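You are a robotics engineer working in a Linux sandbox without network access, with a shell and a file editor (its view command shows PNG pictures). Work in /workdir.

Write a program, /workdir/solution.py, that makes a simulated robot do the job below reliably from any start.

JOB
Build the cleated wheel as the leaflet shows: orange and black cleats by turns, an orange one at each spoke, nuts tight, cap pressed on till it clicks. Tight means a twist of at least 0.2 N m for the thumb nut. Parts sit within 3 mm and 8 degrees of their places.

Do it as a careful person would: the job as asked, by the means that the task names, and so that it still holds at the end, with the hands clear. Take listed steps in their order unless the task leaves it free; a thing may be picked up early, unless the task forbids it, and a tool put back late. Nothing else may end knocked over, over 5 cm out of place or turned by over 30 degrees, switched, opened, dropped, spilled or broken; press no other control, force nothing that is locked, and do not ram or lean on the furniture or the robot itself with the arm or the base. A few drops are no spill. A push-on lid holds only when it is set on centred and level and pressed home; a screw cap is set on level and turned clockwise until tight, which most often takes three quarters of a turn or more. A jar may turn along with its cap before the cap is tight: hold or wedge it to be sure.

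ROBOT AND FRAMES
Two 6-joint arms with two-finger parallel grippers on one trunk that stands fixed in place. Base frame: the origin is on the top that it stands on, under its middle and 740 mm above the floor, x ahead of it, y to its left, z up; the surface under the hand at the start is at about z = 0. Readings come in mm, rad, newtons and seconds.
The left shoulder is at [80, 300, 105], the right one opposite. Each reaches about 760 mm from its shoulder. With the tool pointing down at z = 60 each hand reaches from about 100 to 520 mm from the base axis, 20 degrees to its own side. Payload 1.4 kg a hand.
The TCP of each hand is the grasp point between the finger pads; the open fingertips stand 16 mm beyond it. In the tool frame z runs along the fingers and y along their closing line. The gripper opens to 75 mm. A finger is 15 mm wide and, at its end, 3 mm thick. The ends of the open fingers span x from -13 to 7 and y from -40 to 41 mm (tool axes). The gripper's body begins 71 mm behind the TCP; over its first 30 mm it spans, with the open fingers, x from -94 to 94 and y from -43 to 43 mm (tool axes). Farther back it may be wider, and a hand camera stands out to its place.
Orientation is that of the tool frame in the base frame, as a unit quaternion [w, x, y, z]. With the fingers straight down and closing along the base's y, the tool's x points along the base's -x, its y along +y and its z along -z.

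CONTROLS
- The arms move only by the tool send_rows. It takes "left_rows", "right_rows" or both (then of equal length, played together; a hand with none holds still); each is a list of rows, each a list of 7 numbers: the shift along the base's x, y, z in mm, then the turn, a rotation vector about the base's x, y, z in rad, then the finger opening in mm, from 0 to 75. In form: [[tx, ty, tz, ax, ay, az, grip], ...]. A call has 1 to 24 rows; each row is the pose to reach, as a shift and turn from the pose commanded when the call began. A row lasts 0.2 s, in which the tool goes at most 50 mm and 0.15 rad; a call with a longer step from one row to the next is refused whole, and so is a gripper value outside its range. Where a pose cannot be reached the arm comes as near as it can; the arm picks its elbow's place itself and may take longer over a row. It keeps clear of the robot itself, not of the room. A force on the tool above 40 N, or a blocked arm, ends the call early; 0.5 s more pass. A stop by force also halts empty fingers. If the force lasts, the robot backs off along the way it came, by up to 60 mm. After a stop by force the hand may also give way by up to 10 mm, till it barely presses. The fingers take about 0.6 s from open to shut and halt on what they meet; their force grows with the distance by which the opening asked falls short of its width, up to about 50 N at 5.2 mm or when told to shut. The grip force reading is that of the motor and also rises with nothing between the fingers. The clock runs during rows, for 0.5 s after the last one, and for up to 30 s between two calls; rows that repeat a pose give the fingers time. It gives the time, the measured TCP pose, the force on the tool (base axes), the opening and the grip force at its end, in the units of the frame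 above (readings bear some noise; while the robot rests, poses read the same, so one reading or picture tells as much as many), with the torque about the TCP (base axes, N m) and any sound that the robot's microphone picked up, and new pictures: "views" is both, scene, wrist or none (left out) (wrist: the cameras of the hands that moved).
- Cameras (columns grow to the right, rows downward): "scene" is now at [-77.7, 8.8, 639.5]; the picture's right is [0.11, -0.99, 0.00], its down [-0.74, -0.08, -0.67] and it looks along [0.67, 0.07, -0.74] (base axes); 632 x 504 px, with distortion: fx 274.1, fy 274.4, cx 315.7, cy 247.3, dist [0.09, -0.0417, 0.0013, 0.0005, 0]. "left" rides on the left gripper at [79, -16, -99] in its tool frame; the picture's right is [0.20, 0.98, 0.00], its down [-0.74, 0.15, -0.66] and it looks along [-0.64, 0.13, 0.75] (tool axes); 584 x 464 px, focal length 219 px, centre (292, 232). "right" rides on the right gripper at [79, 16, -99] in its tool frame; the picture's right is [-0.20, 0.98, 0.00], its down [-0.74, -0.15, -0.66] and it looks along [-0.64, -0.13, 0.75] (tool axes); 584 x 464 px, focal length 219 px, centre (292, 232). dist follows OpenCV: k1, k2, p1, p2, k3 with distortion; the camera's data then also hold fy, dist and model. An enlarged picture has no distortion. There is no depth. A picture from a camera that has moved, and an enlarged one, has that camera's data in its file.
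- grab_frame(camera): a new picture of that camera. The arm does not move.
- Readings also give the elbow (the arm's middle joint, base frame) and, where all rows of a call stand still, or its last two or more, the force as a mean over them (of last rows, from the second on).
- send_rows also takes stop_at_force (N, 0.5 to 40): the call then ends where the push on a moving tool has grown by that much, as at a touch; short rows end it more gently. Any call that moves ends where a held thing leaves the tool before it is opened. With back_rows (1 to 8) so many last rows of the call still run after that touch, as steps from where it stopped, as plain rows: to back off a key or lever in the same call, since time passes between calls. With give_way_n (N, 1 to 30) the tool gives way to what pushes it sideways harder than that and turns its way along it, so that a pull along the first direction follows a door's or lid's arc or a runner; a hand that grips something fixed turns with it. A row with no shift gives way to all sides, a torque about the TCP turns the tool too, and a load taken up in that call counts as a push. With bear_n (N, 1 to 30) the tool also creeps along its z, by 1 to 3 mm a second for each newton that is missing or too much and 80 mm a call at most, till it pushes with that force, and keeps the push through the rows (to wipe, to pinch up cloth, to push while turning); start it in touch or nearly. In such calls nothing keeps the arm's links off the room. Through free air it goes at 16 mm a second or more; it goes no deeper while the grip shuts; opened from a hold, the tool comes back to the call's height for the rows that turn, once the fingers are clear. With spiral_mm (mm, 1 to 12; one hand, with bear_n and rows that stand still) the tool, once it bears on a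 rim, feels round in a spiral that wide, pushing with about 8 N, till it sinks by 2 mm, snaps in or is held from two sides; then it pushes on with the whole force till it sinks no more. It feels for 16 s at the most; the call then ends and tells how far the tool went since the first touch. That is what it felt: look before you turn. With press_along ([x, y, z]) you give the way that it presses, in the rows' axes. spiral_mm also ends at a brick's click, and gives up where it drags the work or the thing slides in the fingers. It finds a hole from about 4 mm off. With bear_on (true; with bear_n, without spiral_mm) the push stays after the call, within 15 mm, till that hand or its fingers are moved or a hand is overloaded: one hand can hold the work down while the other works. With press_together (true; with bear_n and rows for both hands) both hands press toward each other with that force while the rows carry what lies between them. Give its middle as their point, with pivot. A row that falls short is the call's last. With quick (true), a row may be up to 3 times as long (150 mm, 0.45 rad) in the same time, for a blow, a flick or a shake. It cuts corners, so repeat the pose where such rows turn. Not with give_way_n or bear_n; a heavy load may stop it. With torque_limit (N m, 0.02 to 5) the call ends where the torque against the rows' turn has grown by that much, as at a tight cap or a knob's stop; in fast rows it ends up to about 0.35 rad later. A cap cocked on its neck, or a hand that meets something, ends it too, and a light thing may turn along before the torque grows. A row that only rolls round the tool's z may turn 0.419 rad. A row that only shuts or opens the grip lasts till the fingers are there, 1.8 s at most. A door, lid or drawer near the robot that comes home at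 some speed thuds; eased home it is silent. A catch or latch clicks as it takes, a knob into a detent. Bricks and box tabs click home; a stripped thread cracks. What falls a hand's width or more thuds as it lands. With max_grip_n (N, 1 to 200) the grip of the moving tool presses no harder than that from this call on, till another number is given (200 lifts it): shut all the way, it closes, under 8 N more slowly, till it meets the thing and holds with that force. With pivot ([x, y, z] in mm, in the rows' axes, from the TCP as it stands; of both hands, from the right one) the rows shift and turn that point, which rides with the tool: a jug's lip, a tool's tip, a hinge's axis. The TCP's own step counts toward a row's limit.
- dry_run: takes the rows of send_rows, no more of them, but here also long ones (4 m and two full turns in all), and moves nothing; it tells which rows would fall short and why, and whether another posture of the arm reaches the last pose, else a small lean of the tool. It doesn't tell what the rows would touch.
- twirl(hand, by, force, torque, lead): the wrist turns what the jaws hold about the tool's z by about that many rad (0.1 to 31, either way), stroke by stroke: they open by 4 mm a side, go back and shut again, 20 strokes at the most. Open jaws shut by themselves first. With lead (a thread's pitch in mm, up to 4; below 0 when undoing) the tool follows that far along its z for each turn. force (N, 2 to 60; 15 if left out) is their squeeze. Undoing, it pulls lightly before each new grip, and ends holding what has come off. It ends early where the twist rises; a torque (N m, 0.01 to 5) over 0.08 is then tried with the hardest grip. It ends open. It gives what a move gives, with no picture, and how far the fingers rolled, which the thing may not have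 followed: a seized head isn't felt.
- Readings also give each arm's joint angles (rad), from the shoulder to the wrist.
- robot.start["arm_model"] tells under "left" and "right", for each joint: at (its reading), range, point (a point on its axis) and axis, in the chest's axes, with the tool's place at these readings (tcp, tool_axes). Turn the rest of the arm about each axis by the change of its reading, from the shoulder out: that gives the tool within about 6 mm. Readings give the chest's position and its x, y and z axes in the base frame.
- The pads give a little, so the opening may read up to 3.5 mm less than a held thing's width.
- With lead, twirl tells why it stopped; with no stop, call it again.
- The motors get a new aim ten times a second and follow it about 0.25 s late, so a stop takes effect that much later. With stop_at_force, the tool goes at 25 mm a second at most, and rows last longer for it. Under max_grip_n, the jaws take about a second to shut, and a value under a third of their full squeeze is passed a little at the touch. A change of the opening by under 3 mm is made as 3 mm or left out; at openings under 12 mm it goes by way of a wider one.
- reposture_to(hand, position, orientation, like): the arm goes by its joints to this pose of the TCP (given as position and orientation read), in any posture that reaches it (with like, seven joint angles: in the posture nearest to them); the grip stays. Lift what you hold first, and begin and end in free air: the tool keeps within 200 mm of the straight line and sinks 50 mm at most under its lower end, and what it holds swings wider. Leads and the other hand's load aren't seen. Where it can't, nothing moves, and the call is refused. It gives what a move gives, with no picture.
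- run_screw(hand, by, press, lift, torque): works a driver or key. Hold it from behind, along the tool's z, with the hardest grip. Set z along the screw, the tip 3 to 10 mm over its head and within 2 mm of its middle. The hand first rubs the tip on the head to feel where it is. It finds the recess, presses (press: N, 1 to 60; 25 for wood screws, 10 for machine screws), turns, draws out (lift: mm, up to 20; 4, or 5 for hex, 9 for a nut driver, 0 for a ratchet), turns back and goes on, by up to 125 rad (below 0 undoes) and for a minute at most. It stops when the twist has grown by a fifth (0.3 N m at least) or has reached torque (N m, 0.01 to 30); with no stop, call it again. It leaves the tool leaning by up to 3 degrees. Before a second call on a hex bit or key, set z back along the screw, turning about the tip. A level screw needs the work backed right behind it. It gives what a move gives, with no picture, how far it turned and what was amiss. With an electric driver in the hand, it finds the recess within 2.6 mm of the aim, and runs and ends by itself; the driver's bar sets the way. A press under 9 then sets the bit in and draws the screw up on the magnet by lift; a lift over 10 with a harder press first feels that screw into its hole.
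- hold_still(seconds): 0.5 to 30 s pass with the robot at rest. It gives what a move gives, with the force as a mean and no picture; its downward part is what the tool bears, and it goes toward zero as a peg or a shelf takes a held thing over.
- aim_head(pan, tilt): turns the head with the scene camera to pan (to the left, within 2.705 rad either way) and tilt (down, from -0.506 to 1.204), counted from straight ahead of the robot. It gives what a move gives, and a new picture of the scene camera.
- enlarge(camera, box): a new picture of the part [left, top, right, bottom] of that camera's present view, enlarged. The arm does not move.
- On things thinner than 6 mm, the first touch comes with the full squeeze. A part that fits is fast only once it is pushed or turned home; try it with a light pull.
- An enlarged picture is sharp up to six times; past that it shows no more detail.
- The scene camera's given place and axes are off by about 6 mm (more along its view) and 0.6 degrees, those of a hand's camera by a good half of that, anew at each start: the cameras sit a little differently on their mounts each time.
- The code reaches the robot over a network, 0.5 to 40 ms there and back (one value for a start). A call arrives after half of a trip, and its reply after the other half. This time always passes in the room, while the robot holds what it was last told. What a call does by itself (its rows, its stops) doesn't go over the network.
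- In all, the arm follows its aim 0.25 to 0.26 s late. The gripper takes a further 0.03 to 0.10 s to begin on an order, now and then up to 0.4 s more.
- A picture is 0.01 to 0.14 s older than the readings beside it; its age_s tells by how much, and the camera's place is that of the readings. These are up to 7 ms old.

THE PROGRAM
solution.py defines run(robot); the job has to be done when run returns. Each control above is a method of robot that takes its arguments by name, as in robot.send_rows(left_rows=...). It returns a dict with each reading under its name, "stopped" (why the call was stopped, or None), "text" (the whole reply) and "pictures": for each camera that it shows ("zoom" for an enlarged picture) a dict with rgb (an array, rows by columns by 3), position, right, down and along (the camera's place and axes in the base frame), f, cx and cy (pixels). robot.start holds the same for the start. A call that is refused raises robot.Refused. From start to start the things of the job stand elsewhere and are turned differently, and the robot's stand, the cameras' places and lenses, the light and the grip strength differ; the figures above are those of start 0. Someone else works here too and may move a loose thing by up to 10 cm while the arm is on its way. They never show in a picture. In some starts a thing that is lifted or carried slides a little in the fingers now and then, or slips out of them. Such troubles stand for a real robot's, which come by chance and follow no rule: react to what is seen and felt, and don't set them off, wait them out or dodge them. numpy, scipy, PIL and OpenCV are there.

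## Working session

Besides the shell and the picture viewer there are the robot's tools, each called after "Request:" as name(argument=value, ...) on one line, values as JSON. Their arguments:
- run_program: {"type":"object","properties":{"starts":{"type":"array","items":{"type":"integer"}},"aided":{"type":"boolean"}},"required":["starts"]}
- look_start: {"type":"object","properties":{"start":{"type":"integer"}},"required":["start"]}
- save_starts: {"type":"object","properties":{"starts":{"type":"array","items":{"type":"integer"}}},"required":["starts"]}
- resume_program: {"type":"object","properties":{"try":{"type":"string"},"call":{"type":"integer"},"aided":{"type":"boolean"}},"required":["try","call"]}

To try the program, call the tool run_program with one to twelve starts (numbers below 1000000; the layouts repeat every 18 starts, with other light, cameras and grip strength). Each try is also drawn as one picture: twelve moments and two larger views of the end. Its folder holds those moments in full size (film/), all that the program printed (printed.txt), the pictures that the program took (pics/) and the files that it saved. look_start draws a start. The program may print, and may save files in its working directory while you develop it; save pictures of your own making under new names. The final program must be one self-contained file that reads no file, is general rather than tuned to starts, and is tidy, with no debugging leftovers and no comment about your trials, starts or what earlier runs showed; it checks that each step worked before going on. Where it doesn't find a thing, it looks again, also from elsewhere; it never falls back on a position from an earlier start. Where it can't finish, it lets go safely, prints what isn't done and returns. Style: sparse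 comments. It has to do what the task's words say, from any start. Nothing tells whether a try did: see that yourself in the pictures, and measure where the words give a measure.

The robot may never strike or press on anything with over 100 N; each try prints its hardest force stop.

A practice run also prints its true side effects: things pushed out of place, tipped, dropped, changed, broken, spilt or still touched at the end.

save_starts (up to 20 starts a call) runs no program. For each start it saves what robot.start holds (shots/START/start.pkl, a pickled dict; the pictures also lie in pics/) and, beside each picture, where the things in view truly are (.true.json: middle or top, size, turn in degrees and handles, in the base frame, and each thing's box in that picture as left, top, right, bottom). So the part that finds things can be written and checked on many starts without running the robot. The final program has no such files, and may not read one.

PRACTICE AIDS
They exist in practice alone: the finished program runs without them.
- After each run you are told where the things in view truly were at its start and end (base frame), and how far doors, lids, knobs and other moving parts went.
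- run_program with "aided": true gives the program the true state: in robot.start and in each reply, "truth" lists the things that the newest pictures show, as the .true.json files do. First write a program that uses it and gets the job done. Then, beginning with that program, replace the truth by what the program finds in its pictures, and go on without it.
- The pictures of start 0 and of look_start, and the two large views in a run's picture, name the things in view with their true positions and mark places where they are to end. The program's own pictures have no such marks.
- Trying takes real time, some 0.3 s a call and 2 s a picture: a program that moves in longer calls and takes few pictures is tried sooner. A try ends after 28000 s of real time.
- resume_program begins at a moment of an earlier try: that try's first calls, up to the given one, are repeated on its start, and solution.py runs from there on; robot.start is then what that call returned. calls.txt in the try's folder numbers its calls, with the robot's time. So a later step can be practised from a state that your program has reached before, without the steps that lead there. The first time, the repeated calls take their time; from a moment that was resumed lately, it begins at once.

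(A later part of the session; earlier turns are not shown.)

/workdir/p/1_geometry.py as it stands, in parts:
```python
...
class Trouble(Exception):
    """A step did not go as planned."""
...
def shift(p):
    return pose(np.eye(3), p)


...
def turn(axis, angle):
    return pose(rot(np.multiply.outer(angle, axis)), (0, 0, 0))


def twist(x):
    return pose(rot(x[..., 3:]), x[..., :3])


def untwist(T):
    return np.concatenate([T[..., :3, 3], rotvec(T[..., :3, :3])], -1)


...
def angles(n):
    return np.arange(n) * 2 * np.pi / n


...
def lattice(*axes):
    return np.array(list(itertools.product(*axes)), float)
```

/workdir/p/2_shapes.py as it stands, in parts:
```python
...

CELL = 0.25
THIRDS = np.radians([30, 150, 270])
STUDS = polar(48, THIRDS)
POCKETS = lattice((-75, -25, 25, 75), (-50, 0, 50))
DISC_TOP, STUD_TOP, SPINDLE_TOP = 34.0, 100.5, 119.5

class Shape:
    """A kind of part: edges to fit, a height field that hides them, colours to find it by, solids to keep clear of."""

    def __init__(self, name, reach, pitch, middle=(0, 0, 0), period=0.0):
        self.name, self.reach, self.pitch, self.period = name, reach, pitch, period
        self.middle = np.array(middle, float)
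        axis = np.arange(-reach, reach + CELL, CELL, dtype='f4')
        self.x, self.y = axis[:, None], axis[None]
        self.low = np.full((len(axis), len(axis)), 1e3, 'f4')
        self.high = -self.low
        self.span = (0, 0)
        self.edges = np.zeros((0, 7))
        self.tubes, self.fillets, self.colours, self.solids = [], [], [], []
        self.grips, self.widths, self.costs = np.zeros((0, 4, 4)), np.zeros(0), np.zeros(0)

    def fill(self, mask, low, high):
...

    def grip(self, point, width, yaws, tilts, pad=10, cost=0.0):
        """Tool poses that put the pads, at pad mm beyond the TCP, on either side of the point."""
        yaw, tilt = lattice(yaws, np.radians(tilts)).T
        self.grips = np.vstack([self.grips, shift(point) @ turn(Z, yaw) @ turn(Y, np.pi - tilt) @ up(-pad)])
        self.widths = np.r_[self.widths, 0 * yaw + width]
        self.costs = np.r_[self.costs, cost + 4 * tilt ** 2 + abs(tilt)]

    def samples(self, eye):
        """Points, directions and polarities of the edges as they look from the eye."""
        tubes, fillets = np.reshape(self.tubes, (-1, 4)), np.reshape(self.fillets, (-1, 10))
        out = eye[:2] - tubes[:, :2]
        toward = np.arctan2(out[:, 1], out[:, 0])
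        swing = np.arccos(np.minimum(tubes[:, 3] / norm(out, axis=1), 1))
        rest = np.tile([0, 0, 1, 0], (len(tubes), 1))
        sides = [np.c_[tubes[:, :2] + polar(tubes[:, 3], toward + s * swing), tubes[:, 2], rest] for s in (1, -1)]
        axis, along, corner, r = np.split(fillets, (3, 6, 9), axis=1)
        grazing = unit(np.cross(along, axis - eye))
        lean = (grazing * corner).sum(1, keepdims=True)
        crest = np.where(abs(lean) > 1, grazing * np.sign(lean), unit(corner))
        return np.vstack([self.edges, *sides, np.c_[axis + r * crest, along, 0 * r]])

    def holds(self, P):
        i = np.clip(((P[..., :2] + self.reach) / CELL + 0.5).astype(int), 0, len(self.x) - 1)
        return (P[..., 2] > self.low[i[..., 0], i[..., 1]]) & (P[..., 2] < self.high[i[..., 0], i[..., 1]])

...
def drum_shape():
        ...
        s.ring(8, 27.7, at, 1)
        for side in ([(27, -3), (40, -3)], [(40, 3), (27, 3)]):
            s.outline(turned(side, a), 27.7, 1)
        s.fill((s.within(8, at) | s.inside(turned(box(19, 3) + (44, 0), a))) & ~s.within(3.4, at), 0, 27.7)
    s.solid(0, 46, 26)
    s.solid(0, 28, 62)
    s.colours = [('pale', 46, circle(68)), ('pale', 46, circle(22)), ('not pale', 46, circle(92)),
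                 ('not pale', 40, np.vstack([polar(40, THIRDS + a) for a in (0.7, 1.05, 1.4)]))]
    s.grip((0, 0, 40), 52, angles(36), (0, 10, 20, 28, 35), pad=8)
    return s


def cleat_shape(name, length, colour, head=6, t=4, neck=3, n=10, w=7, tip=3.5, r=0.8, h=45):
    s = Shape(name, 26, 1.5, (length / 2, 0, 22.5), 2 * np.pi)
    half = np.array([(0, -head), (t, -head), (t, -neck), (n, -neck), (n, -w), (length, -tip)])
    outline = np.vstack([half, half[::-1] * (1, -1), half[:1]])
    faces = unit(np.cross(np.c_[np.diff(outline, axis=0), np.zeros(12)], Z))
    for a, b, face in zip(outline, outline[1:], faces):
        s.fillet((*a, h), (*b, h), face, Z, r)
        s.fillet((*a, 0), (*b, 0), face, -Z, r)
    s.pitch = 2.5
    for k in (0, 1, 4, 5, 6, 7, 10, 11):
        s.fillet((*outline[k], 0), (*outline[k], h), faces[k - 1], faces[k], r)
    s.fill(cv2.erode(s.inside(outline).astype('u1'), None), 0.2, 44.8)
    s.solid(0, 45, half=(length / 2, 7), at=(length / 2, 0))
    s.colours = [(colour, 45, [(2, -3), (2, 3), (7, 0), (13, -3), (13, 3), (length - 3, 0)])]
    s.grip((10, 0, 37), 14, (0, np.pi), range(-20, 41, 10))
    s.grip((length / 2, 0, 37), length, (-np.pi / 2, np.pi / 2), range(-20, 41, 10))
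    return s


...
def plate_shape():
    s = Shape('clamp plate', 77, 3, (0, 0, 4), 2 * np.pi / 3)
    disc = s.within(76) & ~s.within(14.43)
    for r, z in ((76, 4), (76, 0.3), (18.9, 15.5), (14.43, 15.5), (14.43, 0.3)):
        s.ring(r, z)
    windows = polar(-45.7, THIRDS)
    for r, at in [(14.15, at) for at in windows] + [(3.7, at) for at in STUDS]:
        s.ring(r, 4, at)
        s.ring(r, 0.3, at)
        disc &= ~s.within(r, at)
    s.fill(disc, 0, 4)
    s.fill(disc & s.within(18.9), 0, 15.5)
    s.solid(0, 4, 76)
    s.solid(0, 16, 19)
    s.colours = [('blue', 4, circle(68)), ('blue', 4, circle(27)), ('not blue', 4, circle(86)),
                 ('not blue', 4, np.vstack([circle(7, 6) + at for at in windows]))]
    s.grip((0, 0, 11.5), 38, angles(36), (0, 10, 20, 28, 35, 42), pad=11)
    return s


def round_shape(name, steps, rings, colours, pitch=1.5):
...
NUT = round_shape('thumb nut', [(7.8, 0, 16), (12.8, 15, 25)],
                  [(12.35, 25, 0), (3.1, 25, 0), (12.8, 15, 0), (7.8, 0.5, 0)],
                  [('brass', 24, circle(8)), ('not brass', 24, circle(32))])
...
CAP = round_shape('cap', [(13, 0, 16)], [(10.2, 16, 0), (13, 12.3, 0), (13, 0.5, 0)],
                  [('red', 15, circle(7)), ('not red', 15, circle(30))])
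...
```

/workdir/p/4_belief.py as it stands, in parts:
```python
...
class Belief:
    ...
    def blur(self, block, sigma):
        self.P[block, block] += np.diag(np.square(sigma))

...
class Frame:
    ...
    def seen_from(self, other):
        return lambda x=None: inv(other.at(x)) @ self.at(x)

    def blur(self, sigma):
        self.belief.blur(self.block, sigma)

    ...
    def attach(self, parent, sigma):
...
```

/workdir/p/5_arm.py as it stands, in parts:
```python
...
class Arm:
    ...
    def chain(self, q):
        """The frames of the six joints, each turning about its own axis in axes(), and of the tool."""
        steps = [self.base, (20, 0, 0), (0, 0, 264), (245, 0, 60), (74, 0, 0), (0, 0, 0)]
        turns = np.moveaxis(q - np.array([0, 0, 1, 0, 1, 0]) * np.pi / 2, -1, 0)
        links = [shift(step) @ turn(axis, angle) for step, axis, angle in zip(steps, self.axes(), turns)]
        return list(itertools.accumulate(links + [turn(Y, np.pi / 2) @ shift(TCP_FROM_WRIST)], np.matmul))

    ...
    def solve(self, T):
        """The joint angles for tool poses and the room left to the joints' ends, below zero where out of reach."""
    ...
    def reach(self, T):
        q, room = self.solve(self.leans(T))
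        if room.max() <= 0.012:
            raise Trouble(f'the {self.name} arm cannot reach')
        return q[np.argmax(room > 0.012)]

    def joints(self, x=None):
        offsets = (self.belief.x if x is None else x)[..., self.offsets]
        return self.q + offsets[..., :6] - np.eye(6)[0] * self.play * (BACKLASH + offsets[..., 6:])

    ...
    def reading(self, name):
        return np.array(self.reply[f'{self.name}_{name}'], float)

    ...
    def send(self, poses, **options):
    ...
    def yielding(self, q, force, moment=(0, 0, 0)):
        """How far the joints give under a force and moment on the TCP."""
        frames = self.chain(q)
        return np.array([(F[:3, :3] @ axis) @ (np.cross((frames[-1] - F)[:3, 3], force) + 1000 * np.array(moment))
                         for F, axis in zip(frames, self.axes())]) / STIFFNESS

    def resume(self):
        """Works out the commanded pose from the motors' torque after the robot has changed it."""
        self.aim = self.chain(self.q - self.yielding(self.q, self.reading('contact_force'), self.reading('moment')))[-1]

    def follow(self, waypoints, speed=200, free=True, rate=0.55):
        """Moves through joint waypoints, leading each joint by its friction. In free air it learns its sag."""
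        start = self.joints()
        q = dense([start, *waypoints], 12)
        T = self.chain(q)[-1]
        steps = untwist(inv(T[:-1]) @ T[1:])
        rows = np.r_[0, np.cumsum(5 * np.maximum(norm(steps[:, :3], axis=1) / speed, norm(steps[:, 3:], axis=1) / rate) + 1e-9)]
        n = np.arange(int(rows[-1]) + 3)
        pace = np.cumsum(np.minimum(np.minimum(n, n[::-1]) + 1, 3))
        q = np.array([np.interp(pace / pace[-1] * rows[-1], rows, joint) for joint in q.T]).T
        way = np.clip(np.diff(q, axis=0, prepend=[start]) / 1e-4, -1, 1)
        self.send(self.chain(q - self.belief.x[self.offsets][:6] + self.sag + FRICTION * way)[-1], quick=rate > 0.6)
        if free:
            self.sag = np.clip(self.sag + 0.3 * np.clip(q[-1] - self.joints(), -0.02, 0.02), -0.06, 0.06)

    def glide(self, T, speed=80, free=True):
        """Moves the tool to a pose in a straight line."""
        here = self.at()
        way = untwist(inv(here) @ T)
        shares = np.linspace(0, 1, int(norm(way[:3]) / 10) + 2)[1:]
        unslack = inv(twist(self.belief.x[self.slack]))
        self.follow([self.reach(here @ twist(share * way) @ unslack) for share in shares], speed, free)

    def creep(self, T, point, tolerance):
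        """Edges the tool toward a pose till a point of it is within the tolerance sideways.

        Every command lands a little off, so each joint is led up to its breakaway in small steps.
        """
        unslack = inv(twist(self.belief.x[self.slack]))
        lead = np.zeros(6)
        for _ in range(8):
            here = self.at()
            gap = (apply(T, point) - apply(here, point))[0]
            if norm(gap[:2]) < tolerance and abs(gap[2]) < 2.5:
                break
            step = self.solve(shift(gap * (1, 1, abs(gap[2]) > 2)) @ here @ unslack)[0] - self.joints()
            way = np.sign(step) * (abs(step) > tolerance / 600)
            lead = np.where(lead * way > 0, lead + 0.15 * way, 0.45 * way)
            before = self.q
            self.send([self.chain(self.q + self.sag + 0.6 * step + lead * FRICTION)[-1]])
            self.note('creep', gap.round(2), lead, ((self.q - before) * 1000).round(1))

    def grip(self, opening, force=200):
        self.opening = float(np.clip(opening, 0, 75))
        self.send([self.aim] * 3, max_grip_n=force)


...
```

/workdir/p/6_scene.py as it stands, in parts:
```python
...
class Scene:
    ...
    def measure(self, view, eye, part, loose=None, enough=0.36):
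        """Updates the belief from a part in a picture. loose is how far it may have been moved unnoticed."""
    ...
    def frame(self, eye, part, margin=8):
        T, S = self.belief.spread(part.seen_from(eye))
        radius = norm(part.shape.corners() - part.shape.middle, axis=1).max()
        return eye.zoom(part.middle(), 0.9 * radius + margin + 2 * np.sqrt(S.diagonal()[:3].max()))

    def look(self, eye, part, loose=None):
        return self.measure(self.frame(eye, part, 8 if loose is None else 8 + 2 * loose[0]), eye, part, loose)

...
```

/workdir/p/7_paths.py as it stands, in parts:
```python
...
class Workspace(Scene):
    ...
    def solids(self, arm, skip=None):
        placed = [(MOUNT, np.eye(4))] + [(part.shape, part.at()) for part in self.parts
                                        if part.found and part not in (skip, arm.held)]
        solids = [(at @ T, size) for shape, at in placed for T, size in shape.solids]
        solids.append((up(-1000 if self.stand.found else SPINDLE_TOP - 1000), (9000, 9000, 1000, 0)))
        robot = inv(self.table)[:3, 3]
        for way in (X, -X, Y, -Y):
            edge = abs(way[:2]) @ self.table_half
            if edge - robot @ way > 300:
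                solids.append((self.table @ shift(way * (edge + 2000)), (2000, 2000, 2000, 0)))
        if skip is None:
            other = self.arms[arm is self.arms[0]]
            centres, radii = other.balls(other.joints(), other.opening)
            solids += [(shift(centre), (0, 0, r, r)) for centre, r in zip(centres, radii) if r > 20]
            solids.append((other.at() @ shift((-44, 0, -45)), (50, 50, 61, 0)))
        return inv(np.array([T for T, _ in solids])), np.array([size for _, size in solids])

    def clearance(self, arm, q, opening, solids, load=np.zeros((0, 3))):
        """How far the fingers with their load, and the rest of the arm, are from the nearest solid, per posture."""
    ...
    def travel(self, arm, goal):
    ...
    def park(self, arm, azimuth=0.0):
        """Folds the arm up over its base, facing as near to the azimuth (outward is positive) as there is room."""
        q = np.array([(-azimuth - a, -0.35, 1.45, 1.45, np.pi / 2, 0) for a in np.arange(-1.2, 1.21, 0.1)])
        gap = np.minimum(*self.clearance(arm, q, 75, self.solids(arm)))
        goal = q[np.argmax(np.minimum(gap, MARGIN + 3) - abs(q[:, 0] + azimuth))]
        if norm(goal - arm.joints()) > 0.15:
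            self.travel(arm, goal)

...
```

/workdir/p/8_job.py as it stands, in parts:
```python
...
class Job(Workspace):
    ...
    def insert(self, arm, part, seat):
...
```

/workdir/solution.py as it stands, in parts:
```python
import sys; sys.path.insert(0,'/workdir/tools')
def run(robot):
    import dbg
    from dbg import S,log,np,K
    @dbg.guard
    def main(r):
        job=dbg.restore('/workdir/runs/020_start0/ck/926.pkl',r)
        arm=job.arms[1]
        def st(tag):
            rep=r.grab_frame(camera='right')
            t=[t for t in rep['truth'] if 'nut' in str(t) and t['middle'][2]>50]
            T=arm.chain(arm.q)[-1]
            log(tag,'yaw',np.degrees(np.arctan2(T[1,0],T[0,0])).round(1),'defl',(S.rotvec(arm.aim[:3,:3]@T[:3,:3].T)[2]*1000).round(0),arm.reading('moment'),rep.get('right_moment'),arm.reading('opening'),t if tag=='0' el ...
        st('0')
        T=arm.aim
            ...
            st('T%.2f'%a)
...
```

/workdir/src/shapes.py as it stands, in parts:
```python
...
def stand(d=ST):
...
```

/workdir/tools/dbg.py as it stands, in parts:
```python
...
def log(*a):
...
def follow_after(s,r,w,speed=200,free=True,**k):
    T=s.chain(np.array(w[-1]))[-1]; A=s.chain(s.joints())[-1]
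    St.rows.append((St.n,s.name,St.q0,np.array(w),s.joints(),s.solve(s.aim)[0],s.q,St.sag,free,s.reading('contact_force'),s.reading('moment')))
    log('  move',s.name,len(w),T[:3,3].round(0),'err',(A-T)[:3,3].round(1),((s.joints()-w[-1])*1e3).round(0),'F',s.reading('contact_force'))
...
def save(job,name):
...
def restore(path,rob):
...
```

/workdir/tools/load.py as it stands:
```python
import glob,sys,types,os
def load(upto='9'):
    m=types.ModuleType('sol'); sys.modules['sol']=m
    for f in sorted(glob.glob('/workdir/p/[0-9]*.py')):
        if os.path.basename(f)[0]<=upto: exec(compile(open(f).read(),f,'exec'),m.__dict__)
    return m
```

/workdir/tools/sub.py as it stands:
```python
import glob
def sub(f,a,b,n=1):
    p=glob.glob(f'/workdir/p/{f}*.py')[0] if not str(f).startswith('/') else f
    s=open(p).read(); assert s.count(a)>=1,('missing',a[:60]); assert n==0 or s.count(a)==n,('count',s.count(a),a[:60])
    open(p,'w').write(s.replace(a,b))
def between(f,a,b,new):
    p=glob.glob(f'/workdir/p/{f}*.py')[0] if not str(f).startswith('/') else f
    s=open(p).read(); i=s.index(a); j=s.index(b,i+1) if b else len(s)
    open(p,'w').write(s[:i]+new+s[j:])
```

```bash
cd /workdir; grep -v -e match -e grip -e move runs/021_start0/log.txt | cut -c1-400
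```

```text
[927] Traceback (most recent call last):
  File "/workdir/tools/dbg.py", line 74, in run
    try: f(Rob(robot))
         ~^^^^^^^^^^^^
  File "solution.py", line 14, in main
    st('0')
    ~~^^^^^
  File "solution.py", line 11, in st
    t=[t for t in rep['truth'] if 'nut' in str(t) and t['middle'][2]>50]
                                                      ~^^^^^^^^^^
KeyError: 'middle'

[927] cpu 0
```

```bash
cd /workdir && head -c 500 shots/0/pics/000_scene.true.json; sed -i "s/ and t\['middle'\]\[2\]>50\]/ and [v for k,v in t.items() if 'middle' in k][0][2]>50]/" solution.py
```

```text
{"time_s": 0.0, "things": [{"name": "wheel drum", "centre": [252.0, 250.0, 23.0], "size": [150.0, 150.0, 46.0], "yaw": -95.0, "tilt": 0, "foot_top_z": [0.0, 46.0], "box": [200, 274, 265, 337]}, {"name": "tall cleat", "centre": [355.0, -171.0, 27.0], "size": [25.0, 14.0, 45.0], "yaw": -82.0, "tilt": 0, "foot_top_z": [4.0, 49.0], "box": [393, 279, 407, 291]}, {"name": "low cleat", "centre": [368.0, -270.0, 27.0], "size": [19.0, 14.0, 45.0], "yaw": -82.0, "tilt": 0, "foot_top_z": [4.0, 49.0], "box"
```

Request:
resume_program(try="020_start0", call=926, aided=true)

```text
start 0: the program ran to its end; ended at 926 s after 1 calls; force stops 0; side effects: sand nut is still touched; picture: runs/022_start0/film.png
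truly, at the start (base frame, mm): wheel drum middle [252.0, 250.0, 23.0], turned -95.0 degrees; tall cleat middle [355.0, -171.0, 27.0], turned -82.0 degrees; low cleat middle [368.0, -270.0, 27.0], turned -82.0 degrees; tall cleat middle [361.0, -220.0, 27.0], turned -82.0 degrees; low cleat middle [374.0, -319.0, 27.0], turned -82.0 degrees; tall cleat middle [404.0, -164.0, 27.0], turned -82.0 degrees; low cleat middle [417.0, -263.0, 27.0], turned -82.0 degrees; tall cleat middle [411.0, -213.0, 27.0], turned -82.0 degrees; low cleat middle [424.0, -313.0, 27.0], turned -82.0 degrees; tall cleat middle [454.0, -157.0, 27.0], turned -82.0 degrees; low cleat middle [467.0, -256.0, 27.0], turned -82.0 degrees; tall cleat middle [460.0, -207.0, 27.0], turned -82.0 degrees; low cleat middle [474.0, -306.0, 27.0], turned -82.0 degrees; clamp plate middle [292.0, 446.0, 8.0], turned -114.0 degrees; flanged bearing middle [470.0, 240.0, 11.0], turned -83.0 degrees; thumb nut middle [261.0, -339.0, 13.0], turned -65.0 degrees
truly, at the end (base frame, mm): wheel drum middle [275.0, -75.0, 58.0], turned -90.0 degrees; tall cleat middle [196.0, -75.0, 58.0], turned -180.0 degrees; low cleat middle [209.0, -38.0, 58.0], turned 150.0 degrees; tall cleat middle [353.0, -75.0, 58.0], turned 1.0 degrees; tall cleat middle [235.0, -143.0, 58.0], turned -120.0 degrees; low cleat middle [209.0, -113.0, 58.0], turned -150.0 degrees; tall cleat middle [313.0, -7.0, 58.0], turned 60.0 degrees; tall cleat middle [314.0, -143.0, 58.0], turned -60.0 degrees; low cleat middle [275.0, -150.0, 58.0], turned -89.0 degrees; tall cleat middle [235.0, -8.0, 58.0], turned 120.0 degrees; low cleat middle [274.0, -1.0, 58.0], turned 91.0 degrees; clamp plate middle [275.0, -76.0, 89.0], turned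 150.0 degrees; flanged bearing middle [470.0, 240.0, 11.0], turned -83.0 degrees; thumb nut middle [299.0, -117.0, 98.0], turned -68.0 degrees; thumb nut middle [397.0, -387.0, 13.0], turned -102.0 degrees; hub cap middle [391.0, 199.0, 8.0], turned -119.0 degrees
Traceback (most recent call last):
  File "/workdir/tools/dbg.py", line 74, in run
    try: f(Rob(robot))
         ~^^^^^^^^^^^^
  File "solution.py", line 14, in main
    st('0')
    ~~^^^^^
  File "solution.py", line 11, in st
    t=[t for t in rep['truth'] if 'nut' in str(t) and [v for k,v in t.items() if 'middle' in k][0][2]>50]
                                                      ~~~~~~~~~~~~~~~~~~~~~~~~~~~~~~~~~~~~~~~~~^^^
IndexError: list index out of range
```

```bash
cd /workdir; grep -v -e match -e grip -e move runs/022_start0/log.txt | cut -c1-400
```

```text
[927] Traceback (most recent call last):
  File "/workdir/tools/dbg.py", line 74, in run
    try: f(Rob(robot))
         ~^^^^^^^^^^^^
  File "solution.py", line 14, in main
    st('0')
    ~~^^^^^
  File "solution.py", line 11, in st
    t=[t for t in rep['truth'] if 'nut' in str(t) and [v for k,v in t.items() if 'middle' in k][0][2]>50]
                                                      ~~~~~~~~~~~~~~~~~~~~~~~~~~~~~~~~~~~~~~~~~^^^
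IndexError: list index out of range

[927] cpu 0
```

```bash
cd /workdir && sed -i "s/ and \[v for k,v in t.items() if 'middle' in k\]\[0\]\[2\]>50\]/ and t['centre'][2]>50]/; s/if 'turn' in k/if k in ('yaw','tilt')/" solution.py; grep -n centre solution.py
```

```text
11:            t=[t for t in rep['truth'] if 'nut' in str(t) and t['centre'][2]>50]
```

Request:
resume_program(try="020_start0", call=926, aided=true)

```text
start 0: the program ran to its end; ended at 941 s after 39 calls; force stops 0; side effects: none; picture: runs/023_start0/film.png
truly, at the start (base frame, mm): wheel drum middle [252.0, 250.0, 23.0], turned -95.0 degrees; tall cleat middle [355.0, -171.0, 27.0], turned -82.0 degrees; low cleat middle [368.0, -270.0, 27.0], turned -82.0 degrees; tall cleat middle [361.0, -220.0, 27.0], turned -82.0 degrees; low cleat middle [374.0, -319.0, 27.0], turned -82.0 degrees; tall cleat middle [404.0, -164.0, 27.0], turned -82.0 degrees; low cleat middle [417.0, -263.0, 27.0], turned -82.0 degrees; tall cleat middle [411.0, -213.0, 27.0], turned -82.0 degrees; low cleat middle [424.0, -313.0, 27.0], turned -82.0 degrees; tall cleat middle [454.0, -157.0, 27.0], turned -82.0 degrees; low cleat middle [467.0, -256.0, 27.0], turned -82.0 degrees; tall cleat middle [460.0, -207.0, 27.0], turned -82.0 degrees; low cleat middle [474.0, -306.0, 27.0], turned -82.0 degrees; clamp plate middle [292.0, 446.0, 8.0], turned -114.0 degrees; flanged bearing middle [470.0, 240.0, 11.0], turned -83.0 degrees; thumb nut middle [261.0, -339.0, 13.0], turned -65.0 degrees
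truly, at the end (base frame, mm): wheel drum middle [275.0, -75.0, 58.0], turned -90.0 degrees; tall cleat middle [196.0, -75.0, 58.0], turned -180.0 degrees; low cleat middle [209.0, -38.0, 58.0], turned 150.0 degrees; tall cleat middle [353.0, -75.0, 58.0], turned 1.0 degrees; tall cleat middle [235.0, -143.0, 58.0], turned -120.0 degrees; low cleat middle [209.0, -113.0, 58.0], turned -150.0 degrees; tall cleat middle [313.0, -7.0, 58.0], turned 60.0 degrees; low cleat middle [340.0, -37.0, 58.0], turned 30.0 degrees; low cleat middle [275.0, -150.0, 58.0], turned -89.0 degrees; tall cleat middle [235.0, -8.0, 58.0], turned 120.0 degrees; low cleat middle [274.0, -1.0, 58.0], turned 91.0 degrees; clamp plate middle [275.0, -76.0, 89.0], turned 150.0 degrees; flanged bearing middle [470.0, 240.0, 11.0], turned -83.0 degrees; thumb nut middle [299.0, -117.0, 98.0], turned -81.0 degrees; thumb nut middle [297.0, -429.0, 13.0], turned -59.0 degrees; thumb nut middle [397.0, -387.0, 13.0], turned -102.0 degrees
```

```bash
cd /workdir; grep -v -e match -e grip -e move runs/023_start0/log.txt | cut -c1-400
```

```text
[927] 0 yaw -144.1 defl 8.0 [0.09 0.02 0.  ] None 24.6 [{'name': 'thumb nut', 'centre': [299.0, -117.0, 98.0], 'size': [26.0, 26.0, 25.0], 'yaw': -68.0, 'tilt': 0, 'foot_top_z': [85.0, 110.0]}]
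[929] T0.03 yaw -144.5 defl -14.0 [0.08 0.1  0.07] None 24.6 [[-68.0, 0]]
[931] T0.06 yaw -144.9 defl -38.0 [0.18 0.18 0.18] None 24.6 [[-69.0, 0]]
[933] T0.09 yaw -146.5 defl -40.0 [0.21 0.15 0.25] None 24.6 [[-70.0, 0]]
[935] T0.12 yaw -147.9 defl -45.0 [0.2  0.23 0.28] None 24.6 [[-71.0, 0]]
[937] T0.16 yaw -149.9 defl -50.0 [0.24 0.19 0.32] None 24.9 [[-73.0, 0]]
[939] T0.20 yaw -152.3 defl -49.0 [0.17 0.12 0.32] None 24.9 [[-74.0, 0]]
[941] T0.25 yaw -155.0 defl -51.0 [0.26 0.18 0.31] None 24.9 [[-75.0, 0]]
[943] T0.30 yaw -157.6 defl -56.0 [-0.03 -0.01  0.35] None 24.9 [[-76.0, 0]]
[945] T0.40 yaw -163.3 defl -56.0 [0.32 0.14 0.46] None 24.9 [[-79.0, 0]]
[947] T0.50 yaw -169.0 defl -57.0 [0.29 0.09 0.41] None 24.9 [[-80.0, 0]]
[949] T0.60 yaw -175.2 defl -49.0 [-0.06 -0.04  0.19] None 24.9 [[-80.0, 0]]
[951] T0.70 yaw 179.2 defl -51.0 [0.15 0.01 0.34] None 24.9 [[-80.0, 0]]
[953] T0.80 yaw 173.8 defl -57.0 [0.3  0.03 0.31] None 24.9 [[-80.0, 0]]
[955] T0.90 yaw 168.2 defl -59.0 [0.26 0.02 0.43] None 24.9 [[-80.0, 0]]
[957] T1.00 yaw 162.7 defl -63.0 [0.11 0.05 0.42] None 24.9 [[-81.0, 0]]
[959] T1.10 yaw 155.9 defl -44.0 [ 0.25 -0.07  0.27] None 24.9 [[-81.0, 0]]
[961] T1.20 yaw 150.4 defl -49.0 [ 0.18 -0.05  0.34] None 24.9 [[-81.0, 0]]
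[963] T1.30 yaw 145.2 defl -58.0 [ 0.2  -0.09  0.38] None 24.9 [[-81.0, 0]]
[965] open yaw 142.6 defl -13.0 [0.   0.02 0.04] None 35.7 [[-81.0, 0]]
[965] cpu 0
```

```bash
cd /workdir && cat > tmp/fr.py <<'E'
import pickle,numpy as np,sys,glob
sys.path.insert(0,'tools')
from load import load
S=load()
np.set_printoptions(precision=1,suppress=True,linewidth=200)
for run in sys.argv[1:]:
  rows=pickle.load(open(glob.glob(f'runs/{run}*/rows.pkl')[0],'rb'))
  for name in ('left','right'):
    D=[];W=[];Q=[]
    for n,nm,q0,w,qe,qa,qr,sag,free,F,M in rows:
        if nm!=name or not free: continue
        prev=w[-2] if len(w)>1 else q0
        D.append(qa-qr); W.append(np.where(abs(w[-1]-q0)>0.012,np.sign(w[-1]-prev),0)); Q.append(qr)
    D=np.array(D)*1e3;W=np.array(W);Q=np.array(Q)
    if len(D)<10: continue
    print(run,name,len(D))
    for j in range(6):
        p,m=D[W[:,j]>0,j],D[W[:,j]<0,j]
        print(f'  J{j+1} half {(p.mean()-m.mean())/2:.1f} mid {(p.mean()+m.mean())/2:.1f} sd {p.std():.1f} {m.std():.1f} n {len(p)} {len(m)}')
E
python tmp/fr.py 013 010
```

```text
013 right 100
  J1 half 4.1 mid -0.6 sd 2.7 2.8 n 11 14
  J2 half 11.5 mid -2.8 sd 5.3 4.1 n 37 20
  J3 half 8.1 mid -2.2 sd 6.8 7.6 n 65 31
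  J4 half 5.4 mid 0.9 sd 5.4 5.0 n 29 69
  J5 half 5.4 mid -0.1 sd 2.5 1.4 n 10 8
  J6 half 6.1 mid -1.3 sd 3.8 4.0 n 16 15
010 left 15
  J1 half 3.1 mid 2.1 sd 3.3 0.8 n 4 2
  J2 half 6.3 mid -4.5 sd 5.7 9.6 n 5 7
  J3 half 6.8 mid 0.6 sd 4.2 13.1 n 9 5
  J4 half 9.7 mid -5.3 sd 4.1 8.0 n 5 7
  J5 half 2.8 mid 0.7 sd 0.1 2.8 n 2 3
  J6 half 6.2 mid 0.7 sd 3.3 4.1 n 3 3
```

```bash
cd /workdir && cat > tmp/fr2.py <<'E'
import pickle,numpy as np,sys,glob
sys.path.insert(0,'tools')
from load import load
S=load()
np.set_printoptions(precision=1,suppress=True,linewidth=200)
rows=pickle.load(open(glob.glob(f'runs/013*/rows.pkl')[0],'rb'))
for n,nm,q0,w,qe,qa,qr,sag,free,F,M in rows[:48]:
    if nm!='right': continue
    prev=w[-2] if len(w)>1 else q0
    print(n,len(w),(qr[1:4]*10).round(0),'tot',((w[-1]-q0)[1:4]*1e3).round(0),'last',((w[-1]-prev)[1:4]*1e3).round(0),'defl',((qa-qr)[1:4]*1e3).round(0),'sag',(sag[1:4]*1e3).round(0),'err',((qe-w[-1])[1:4]*1e3).round(0))
E
python tmp/fr2.py
```

```text
83 1 [ 2. 18. 12.] tot [ 498.  346. -270.] last [ 498.  346. -270.] defl [4. 4. 1.] sag [-5.  3. -1.] err [-1.  7. -8.]
86 3 [ 2. 19. 11.] tot [  23.   84. -104.] last [  9.  27. -35.] defl [ 9.  4. -2.] sag [-5. -1.  3.] err [-5.  4. -1.]
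88 3 [ 2. 19. 10.] tot [ 29.  59. -85.] last [ 10.  19. -28.] defl [  4.  16. -12.] sag [-3. -3.  4.] err [  3. -10.  10.]
91 7 [ 2. 17. 13.] tot [ -48. -187.  234.] last [ -4. -30.  34.] defl [-18.   7.  -9.] sag [-4.  2. -1.] err [  5. -13.  14.]
95 3 [-1. 19. 13.] tot [-313.  177.   83.] last [  54.  213. -154.] defl [ 2.  6. -5.] sag [-7.  9. -8.] err [ 0. 12. -9.]
99 1 [-1. 19. 13.] tot [ -1.  29. -29.] last [ -1.  29. -29.] defl [-14.   9.  -5.] sag [-7.  3. -4.] err [-2.  2. -5.]
102 1 [-1. 20. 13.] tot [  1.  18. -17.] last [  1.  18. -17.] defl [ 6. -2.  1.] sag [-6.  2. -1.] err [-3. 12. -9.]
118 2 [-1. 20. 12.] tot [  5.  47. -50.] last [  3.  23. -25.] defl [ 5.  3. -4.] sag [-4. -4.  3.] err [-1.  1.  1.]
119 2 [-1. 21. 12.] tot [  6.  58. -65.] last [  4.  29. -33.] defl [  3.  13. -13.] sag [-4. -4.  3.] err [ 2. -9. 10.]
122 6 [-1. 19. 14.] tot [  -5. -195.  199.] last [  2. -35.  33.] defl [  7. -10.   6.] sag [-4. -4.  3.] err [-2. -3.  3.]
126 2 [ 6. 12. 14.] tot [ 726. -708.   35.] last [ 17.  98. -85.] defl [11.  7. -7.] sag [-3. -3.  1.] err [-5. -2.  2.]
129 4 [ 6. 13. 13.] tot [   8.  109. -110.] last [  3.  25. -27.] defl [14. -1.  2.] sag [-1. -2.  0.] err [-5.  8. -8.]
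131 3 [ 6. 13. 12.] tot [ 13.  67. -75.] last [  5.  21. -25.] defl [  5.  17. -11.] sag [ 2. -6.  4.] err [  6. -14.  10.]
134 6 [ 6. 11. 15.] tot [  -2. -236.  237.] last [  4. -47.  42.] defl [  7. -11.   7.] sag [-1.  1. -1.] err [ 1.  4. -1.]
136 2 [-1. 18. 14.] tot [-659.  696.  -56.] last [-303.  480. -107.] defl [-10.   3.  -2.] sag [-2. -1.  0.] err [-1.  5. -4.]
140 1 [-1. 18. 14.] tot [ -5.  38. -37.] last [ -5.  38. -37.] defl [-8.  5. -5.] sag [-1. -3.  2.] err [-2.  1.  1.]
143 1 [-1. 19. 14.] tot [  2.  21. -22.] last [  2.  21. -22.] defl [  1.  14. -11.] sag [-0. -4.  1.] err [  8. -10.   7.]
150 2 [-1. 19. 13.] tot [ -8.  55. -54.] last [ -4.  27. -27.] defl [-11.   7.  -5.] sag [-4.  1. -2.] err [-2.  3. -3.]
151 2 [-1. 20. 12.] tot [  6.  57. -61.] last [  4.  28. -30.] defl [10. -2.  6.] sag [-4.  1. -2.] err [ -5.  11. -14.]
154 5 [-1. 18. 14.] tot [  -3. -196.  199.] last [  2. -42.  40.] defl [ 5. -7.  3.] sag [-4.  1. -2.] err [-0. -0.  1.]
157 1 [ 6. 12. 14.] tot [ 648. -621.  -10.] last [ 648. -621.  -10.] defl [  9. -10.   1.] sag [-4.  1. -2.] err [-4.  3. -9.]
160 3 [ 6. 13. 13.] tot [   6.  107. -100.] last [  3.  33. -32.] defl [9. 1. 1.] sag [-2. -0.  2.] err [-2.  8. -4.]
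162 3 [ 6. 14. 12.] tot [ 10.  67. -80.] last [  4.  21. -26.] defl [10.  8. -6.] sag [-1. -4.  4.] err [-2. -3.  4.]
165 6 [ 6. 11. 15.] tot [  -5. -231.  236.] last [  4. -46.  42.] defl [  5. -11.   7.] sag [-0. -2.  2.] err [ 4. -0.  1.]
167 2 [ 2. 16. 14.] tot [-446.  466.  -13.] last [-152.  161.   -1.] defl [-20.  17.  -2.] sag [-2. -2.  2.] err [  9. -10.  -2.]
171 2 [ 1. 16. 14.] tot [-14.  55. -37.] last [ -7.  27. -19.] defl [-10.   6.  -3.] sag [-7.  3.  3.] err [-5.  6. -0.]
174 1 [ 1. 17. 14.] tot [  6.  15. -21.] last [  6.  15. -21.] defl [ 9.  1. -5.] sag [-4.  0.  3.] err [-4.  7.  2.]
199 2 [ 1. 17. 13.] tot [ -3.  56. -60.] last [ -1.  28. -30.] defl [-14.  19. -14.] sag [-2. -3.  2.] err [  3. -14.  10.]
200 2 [ 1. 18. 13.] tot [  1.  73. -73.] last [  1.  36. -36.] defl [  4.  12. -10.] sag [-2. -3.  2.] err [ 3. -7.  5.]
203 6 [ 1. 16. 15.] tot [   1. -199.  199.] last [  3. -36.  34.] defl [  6. -11.   8.] sag [-2. -3.  2.] err [ 1. -1. -0.]
206 1 [ 2. 17. 11.] tot [  24.  159. -374.] last [  24.  159. -374.] defl [ 7.  7. -9.] sag [-3. -3.  2.] err [-0. -2.  5.]
209 3 [ 2. 18. 10.] tot [  17.   94. -113.] last [  7.  30. -38.] defl [ 8.  7. -6.] sag [-3. -2. -0.] err [-2. -0. -1.]
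211 3 [ 2. 19.  9.] tot [ 21.  67. -85.] last [  8.  22. -28.] defl [  6.  12. -10.] sag [-2. -2.  0.] err [ 2. -6.  4.]
214 6 [ 2. 17. 11.] tot [ -35. -199.  234.] last [ -2. -37.  39.] defl [-19.  -1.   6.] sag [-2.  1. -2.] err [ 7. -7. -1.]
216 2 [ 4. 12. 14.] tot [ 227. -437.  275.] last [ 198. -123.  -11.] defl [ 2. -1. -3.] sag [-6.  4. -1.] err [ 1. -4. -4.]
220 2 [ 4. 13. 14.] tot [-12.  57. -39.] last [ -6.  28. -19.] defl [-12.   1.  -1.] sag [-7.  6.  1.] err [-4. 14. -4.]
232 1 [ 4. 13. 13.] tot [ -2.  25. -25.] last [ -2.  25. -25.] defl [-13.   6.  -6.] sag [-5. -1.  3.] err [-1.  2.  3.]
275 1 [ 4. 13. 13.] tot [-20.  26. -20.] last [-20.  26. -20.] defl [-17.  10.  -8.] sag [-4. -2.  2.] err [ 4. -3.  3.]
290 2 [ 4. 14. 13.] tot [ -2.  50. -50.] last [ -1.  25. -25.] defl [-14.  11.  -7.] sag [-6. -0. -0.] err [-1. -3.  1.]
291 2 [ 4. 14. 12.] tot [ -0.  68. -65.] last [  0.  33. -32.] defl [ 16.  24. -20.] sag [-6. -0. -0.] err [-14. -16.  14.]
294 6 [ 4. 12. 14.] tot [  27. -237.  210.] last [  8. -45.  37.] defl [ 18. -25.  15.] sag [-6. -0. -0.] err [-15.  16.  -9.]
298 1 [ 4. 15. 13.] tot [-10. 261. -94.] last [-10. 261. -94.] defl [-7.  2.  1.] sag [ 2. -8.  4.] err [-0. -2. -3.]
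301 3 [ 4. 16. 12.] tot [   8.  103. -107.] last [  4.  33. -35.] defl [13.  2. -1.] sag [ 2. -7.  6.] err [-2. -0.  0.]
303 3 [ 4. 16. 12.] tot [ 17.  68. -84.] last [  6.  22. -28.] defl [ 7. 10. -7.] sag [ 3. -7.  6.] err [ 4. -8.  6.]
306 7 [ 4. 14. 14.] tot [ -24. -206.  230.] last [ -0. -34.  34.] defl [-11. -15.   8.] sag [ 1. -3.  2.] err [3. 3. 0.]
309 2 [ 5. 11. 14.] tot [ 104. -294.   -7.] last [  70.  180. -100.] defl [ 2. 18. -8.] sag [-1. -5.  2.] err [  6. -15.   4.]
313 2 [ 4. 12. 13.] tot [-32.  92. -67.] last [-15.  45. -33.] defl [-16.   6.  -2.] sag [-4.  3.  0.] err [ 3.  5. -3.]
```

```bash
cd /workdir && cat > tmp/e.py <<'E'
import sys; sys.path.insert(0,'tools')
from sub import *
# shapes
sub(2,'''class Shape:
    """A kind''','''class Holds:
    """Ways to put the fingers to a part: tool poses in the part's frame, with the width between the pads and a cost."""

    def __init__(self):
        self.poses, self.widths, self.costs = np.zeros((0, 4, 4)), np.zeros(0), np.zeros(0)

    def add(self, point, width, yaws, tilts, pad=10, cost=0.0):
        """The point comes to lie between the fingers, pad mm beyond the TCP."""
        yaw, tilt = lattice(yaws, np.radians(tilts)).T
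        self.poses = np.vstack([self.poses, shift(point) @ turn(Z, yaw) @ turn(Y, np.pi - tilt) @ up(-pad)])
        self.widths = np.r_[self.widths, 0 * yaw + width]
        self.costs = np.r_[self.costs, cost + 4 * tilt ** 2 + abs(tilt)]


class Shape:
    """A kind''')
sub(2,"        self.grips, self.widths, self.costs = np.zeros((0, 4, 4)), np.zeros(0), np.zeros(0)\n","        self.grips, self.pushes, self.weight = Holds(), Holds(), 0.3\n")
between(2,"    def grip(self, point","    def samples(","")
sub(2,"s.grip(","s.grips.add(",0)
for n in ('NUT','BEARING','CAP'): sub(2,n+".grip(",n+".grips.add(")
sub(2,"(0, 10, 20, 28, 35), pad=8)\n","(0, 10, 20, 28, 35), pad=8)\n    s.pushes.add((0, 0, 46), 42, angles(24), (0, 10, 20), TIP)\n    s.weight = 2.5\n")
sub(2,"(0, 10, 20, 28, 35, 42), pad=11)\n    return","(0, 10, 20, 28, 35, 42), pad=11)\n    s.pushes.add((0, 0, 16), 30, angles(24), (0, 10, 20), TIP)\n    s.weight = 1.6\n    return")
sub(2,"range(-20, 41, 10))\n    return","range(-20, 41, 10))\n    s.pushes.add((13, 0, 45), 0, angles(24), (0, 10, 20), TIP)\n    return")
sub(2,"CELL = 0.25\n","CELL = 0.25\nTIP = 14.5\n")
open('p/2_shapes.py','a').write('''BEARING.pushes.add((0, 0, 22), 24, angles(24), (0, 10, 20), TIP)
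CAP.pushes.add((0, 0, 16), 0, angles(24), (0, 10, 20), TIP)
''')
# arm
sub(5,"self.sag + 0.3 * np.clip","self.sag + 0.12 * np.clip")
sub(5,"- self.belief.x[self.offsets][:6] + self.sag + FRICTION","- self.belief.x[self.offsets][:6] + self.droop(q[-1]) + FRICTION")
sub(5,"self.q + self.sag + 0.6","self.q + self.droop(self.q) + 0.6")
sub(5,"    def resume(self):","""    def droop(self, q):
        return self.sag + self.yielding(q, Z * (self.held.shape.weight if self.held else 0))

    def resume(self):""")
sub(5,"    def grip(self, opening","""    def bear(self, q, force):
        \"\"\"Pushes straight down on what the tool touches at the joint readings q.\"\"\"
        goal = self.chain(q + self.sag - self.yielding(q, force * Z))[-1]
        self.send(self.aim @ twist(np.outer(np.linspace(0.2, 1, 5), untwist(inv(self.aim) @ goal))))

    def grip(self, opening""")
sub(7,"solids.append((up(-1000 if self.stand.found else SPINDLE_TOP - 1000), (9000, 9000, 1000, 0)))","floor = SPINDLE_TOP if not self.stand.found else 30 if skip is None else 0\n        solids.append((up(floor - 1000), (9000, 9000, 1000, 0)))")
E
python tmp/e.py
cat > p/8_job.py <<'E'
# ---------------------------------------------------------------- the job

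NUDGED = np.array([8, 8, 0, 0, 0, 0.1])
SLIPPED = np.array([2.5, 2.5, 2.5, 0.06, 0.06, 0.06])
GRIPPED = [0.7, 0.7, 0.4, 0.012, 0.012, 0.03]
SEATED = [0.4, 0.4, 0.3, 0.003, 0.003, 0.01]
FINGER_ROOM = 14


class Seat:
    """Where a part belongs on its holder, in all its equivalent turns.

    over, entry and release are heights above that place: to come in at, to first meet the holder at, to let go at.
    """

    def __init__(self, holder, T, turns, over, entry, release=0.0):
        self.holder, self.poses = holder, T @ turn(Z, angles(turns))
        self.over, self.entry, self.release = over, entry, release
        self.local = self.poses[0]

    def at(self, x=None):
        return self.holder.at(x) @ self.local


class Job(Workspace):
    def strain(self, arm, part, holds, poses, heights, allowed=True):
        """The cost of each hold on the part at each pose, raised by each of the heights; infinite where it won't do."""
        q, room = arm.solve(up(heights)[:, None, None] @ poses[:, None] @ holds.poses)
        room = room.min(0)
        cost = np.full(room.shape, np.inf)
        i, k = np.nonzero((room > 0.03) & allowed)
        solids = self.solids(arm, part)
        for i, k in zip(*(np.array_split(index, len(index) // 500 + 1) for index in (i, k) if len(index))):
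            fingers, hand = self.clearance(arm, q[0, i, k], holds.widths[k] + FINGER_ROOM, solids)
            strain = 0.04 / room[i, k] + 1 / np.maximum(fingers, 1) + 5 / np.maximum(hand, 5)
            cost[i, k] = np.where((fingers > 1) & (hand > 10), strain, np.inf)
        return cost

    def plan(self, part, seat):
        """The cheapest way to take the part straight to its seat: cost, arm, grip and turn."""
        plans, grips = [], part.shape.grips
        for arm in self.arms:
            cost = self.strain(arm, part, grips, part.at()[None], [0, 15]) + grips.costs
            cost = cost + self.strain(arm, part, grips, seat.holder.at() @ seat.poses, [seat.release, seat.over], np.isfinite(cost))
            i, k = np.unravel_index(cost.argmin(), cost.shape)
            plans.append((cost[i, k], arm, k, seat.poses[i]))
        return min(plans, key=lambda plan: plan[0])

    def pick(self, arm, part, k):
        grip, width = part.shape.grips.poses[k], part.shape.grips.widths[k]
        self.park(self.arms[arm is self.arms[0]], 0.3)
        arm.opening = width + FINGER_ROOM
        self.travel(arm, arm.reach(up(50) @ part.at() @ grip))
        if part.parent is self.rack:
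            self.look(arm.eye, self.rack, NUDGED)
        for height in (22, 0):
            if not self.look(arm.eye, part, NUDGED):
                raise Trouble(f'the {part.shape.name} is not where it was')
            arm.glide(up(height) @ part.at() @ grip)
        self.look(arm.eye, part)
        arm.creep(part.at() @ grip, 10 * Z, 1.5)
        arm.grip(0)
        if abs(arm.reading('opening') - width + 1.2) > 3.5:
            raise Trouble(f'missed the {part.shape.name}')
        part.attach(arm, GRIPPED)
        part.local = shift(-Y * (part.local @ grip)[1, 3]) @ part.local
        arm.held = part
        arm.glide(up(60) @ arm.at())
        self.look(arm.eye, part, SLIPPED)

    def carry(self, arm, T, speed=80, free=True):
        arm.glide(T @ inv(arm.held.seen_from(arm)()), speed, free)

    def look_at_wheel(self, eye):
        view = self.frame(eye, self.stand, 0)
        for part in (self.stand, self.drum, self.plate):
            if part.seat or part is self.stand:
                self.measure(view, eye, part)

    def align(self, arm, part, seat, height, tolerance):
        for n in range(4):
            part.blur([0.2, 0.2, 0, 0.003, 0.003, 0.005])
            for eye in [arm.eye] + [self.head] * (part.shape.reach > 50):
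                self.look_at_wheel(eye)
                self.look(eye, part)
            miss = untwist(part.seen_from(seat)())
            self.note('miss', miss * (1, 1, 1, 1000, 1000, 1000))
            if abs(miss[2] - height) < 3.5 and norm(miss[:2]) < 1.4 * tolerance:
                return
            held = part.seen_from(arm)()
            if norm(miss[:3] - height * Z) > 4 or norm(miss[3:]) > 0.025:
                self.carry(arm, seat.at() @ up(height), 40)
            arm.creep(seat.at() @ up(height) @ inv(held), held[:3, 3], tolerance)

    def insert(self, arm, part, seat):
        self.travel(arm, arm.reach(seat.at() @ up(seat.over + 10) @ inv(part.seen_from(arm)())))
        self.look(arm.eye, part, SLIPPED)
        self.align(arm, part, seat, seat.over, 3)
        for attempt in range(6):
            self.carry(arm, seat.at() @ up(seat.entry + 4.5), 40)
            self.align(arm, part, seat, seat.entry + 4.5, 0.5)
            self.carry(arm, seat.at() @ up(seat.entry - 10), 20, free=False)
            miss = untwist(part.seen_from(seat)())
            self.note('PECK', miss * (1, 1, 1, 1000, 1000, 1000))
            if miss[2] < seat.entry - 5:
                break
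        else:
            raise Trouble(f'the {part.shape.name} does not go in')
        self.carry(arm, seat.at() @ up(seat.release - 4), 30, free=False)
        self.note('DOWN', untwist(part.seen_from(seat)()) * (1, 1, 1, 1000, 1000, 1000))
        self.look(arm.eye, part, SLIPPED)
        arm.grip(arm.reading('opening') + 10)
        arm.held = None
        part.put(seat.local, SEATED, seat.holder)
        part.seat = seat

    def height(self, arm, part):
        self.look_at_wheel(arm.eye)
        for eye in (arm.eye, self.head):
            self.look(eye, part, np.array([0, 0, 10, 0, 0, 0]))
        self.note('SEATED', untwist(part.seen_from(part.seat)()) * (1, 1, 1, 1000, 1000, 1000))
        return part.seen_from(part.seat)()[2, 3]

    def stroke(self, arm, nut):
        """The postures on the nut along the longest clockwise stroke through the present one."""
        T = nut.at() @ turn(Z, -angles(72))
        q, room = arm.solve(T @ NUT.grips.poses[0] @ inv(twist(self.belief.x[arm.slack])))
        fingers, hand = self.clearance(arm, q, 38, self.solids(arm, nut))
        good = (room > 0.025) & (fingers > 1) & (hand > 10)
        now = np.where(good, abs(q[:, 5] - arm.joints()[5]), np.inf).argmin()
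        ahead, behind = np.roll(good, -now).argmin(), np.roll(good, -now)[::-1].argmin()
        return q[np.arange(now - behind, now + ahead) % 72], behind

    def tighten(self, arm, nut):
        nut.put(nut.seat.local @ up(nut.seat.release), SEATED, self.stand)
        down = False
        for _ in range(40):
            arm.grip(36)
            q, now = self.stroke(arm, nut)
            arm.follow(q[now::-1], rate=1.6)
            arm.grip(0, 200 if down else 30)
            if down:
                twists = []
                for posture in q[1:9]:
                    arm.follow([posture], free=False)
                    twists.append(arm.reading('moment')[2])
                self.note('TWISTS', twists)
                if np.mean(sorted(twists)[-3:]) > 0.27:
                    arm.grip(38)
                    return
            arm.follow(q[8 * down:], free=False, rate=1.6)
            down = arm.reading('moment')[2] > 0.12
            self.note('STROKE', len(q), arm.reading('moment'), nut.seen_from(nut.seat)()[2, 3])
            nut.local = nut.local @ up(-np.clip(nut.seen_from(nut.seat)()[2, 3], 0, (len(q) - 1) / 72))
        raise Trouble('a thumb nut does not get tight')

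    def press(self, arm, part, forces):
        pushes = part.shape.pushes
        k = (self.strain(arm, part, pushes, part.at()[None], [5, 15])[0] + pushes.costs).argmin()
        arm.grip(pushes.widths[k], 10)
        self.travel(arm, arm.reach(up(25) @ part.at() @ pushes.poses[k]))
        self.height(arm, part)
        arm.glide(up(6) @ part.at() @ pushes.poses[k], 40)
        arm.creep(up(6) @ part.at() @ pushes.poses[k], TIP * Z, 1)
        arm.glide(up(-5) @ part.at() @ pushes.poses[k], 20, free=False)
        for force in forces:
            arm.bear(arm.q, force)
            self.note('PRESS', force, arm.reading('contact_force'), (inv(part.seat.at()) @ arm.at() @ up(TIP))[:3, 3])
            if 'click' in arm.reply['text']:
                break
        arm.bear(arm.q, 0)
        arm.glide(up(30) @ arm.at())

    def install(self, part, seat):
        cost, arm, k, seat.local = self.plan(part, seat)
        self.note('PLAN', part.shape.name, cost, arm.name, k, np.degrees(np.arccos(-part.shape.grips.poses[k][2, 2])))
        if not np.isfinite(cost):
            raise Trouble(f'no grip for the {part.shape.name}')
        self.pick(arm, part, k)
        self.insert(arm, part, seat)
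        if part.shape is NUT:
            self.tighten(arm, part)
        arm.glide(up(50) @ arm.at())
        self.height(arm, part)
        self.note('CK', self)
        if part is self.cap:
            self.press(arm, part, (8, 14, 20, 26, 32))
            self.height(arm, part)

    def note(self, *words):
        pass
E
cat >> tools/dbg.py <<'E'
S.Job.note=lambda s,*a:save(s,'') if a[0]=='CK' else log(*a)
E
cat > solution.py <<'E'
import sys; sys.path.insert(0,'/workdir/tools')
def run(robot):
    import dbg
    from dbg import S,log,np,K
    @dbg.guard
    def main(r):
        job=dbg.restore('/workdir/runs/020_start0/ck/926.pkl',r)
        arm=job.arms[1]
        arm.grip(38); arm.glide(S.up(50)@arm.at())
        job.install(job.nuts[1],S.Seat(job.stand,S.shift((*S.STUDS[1],84)),24,30,16.5,6))
        job.install(job.bearing,S.Seat(job.stand,S.up(83.5),24,46,36))
        job.install(job.cap,S.Seat(job.stand,S.up(106),24,24,13.5))
    main(robot)
E
python -c "
import sys; sys.path.insert(0,'tools')
import dbg"
```

```text
(no output)
```

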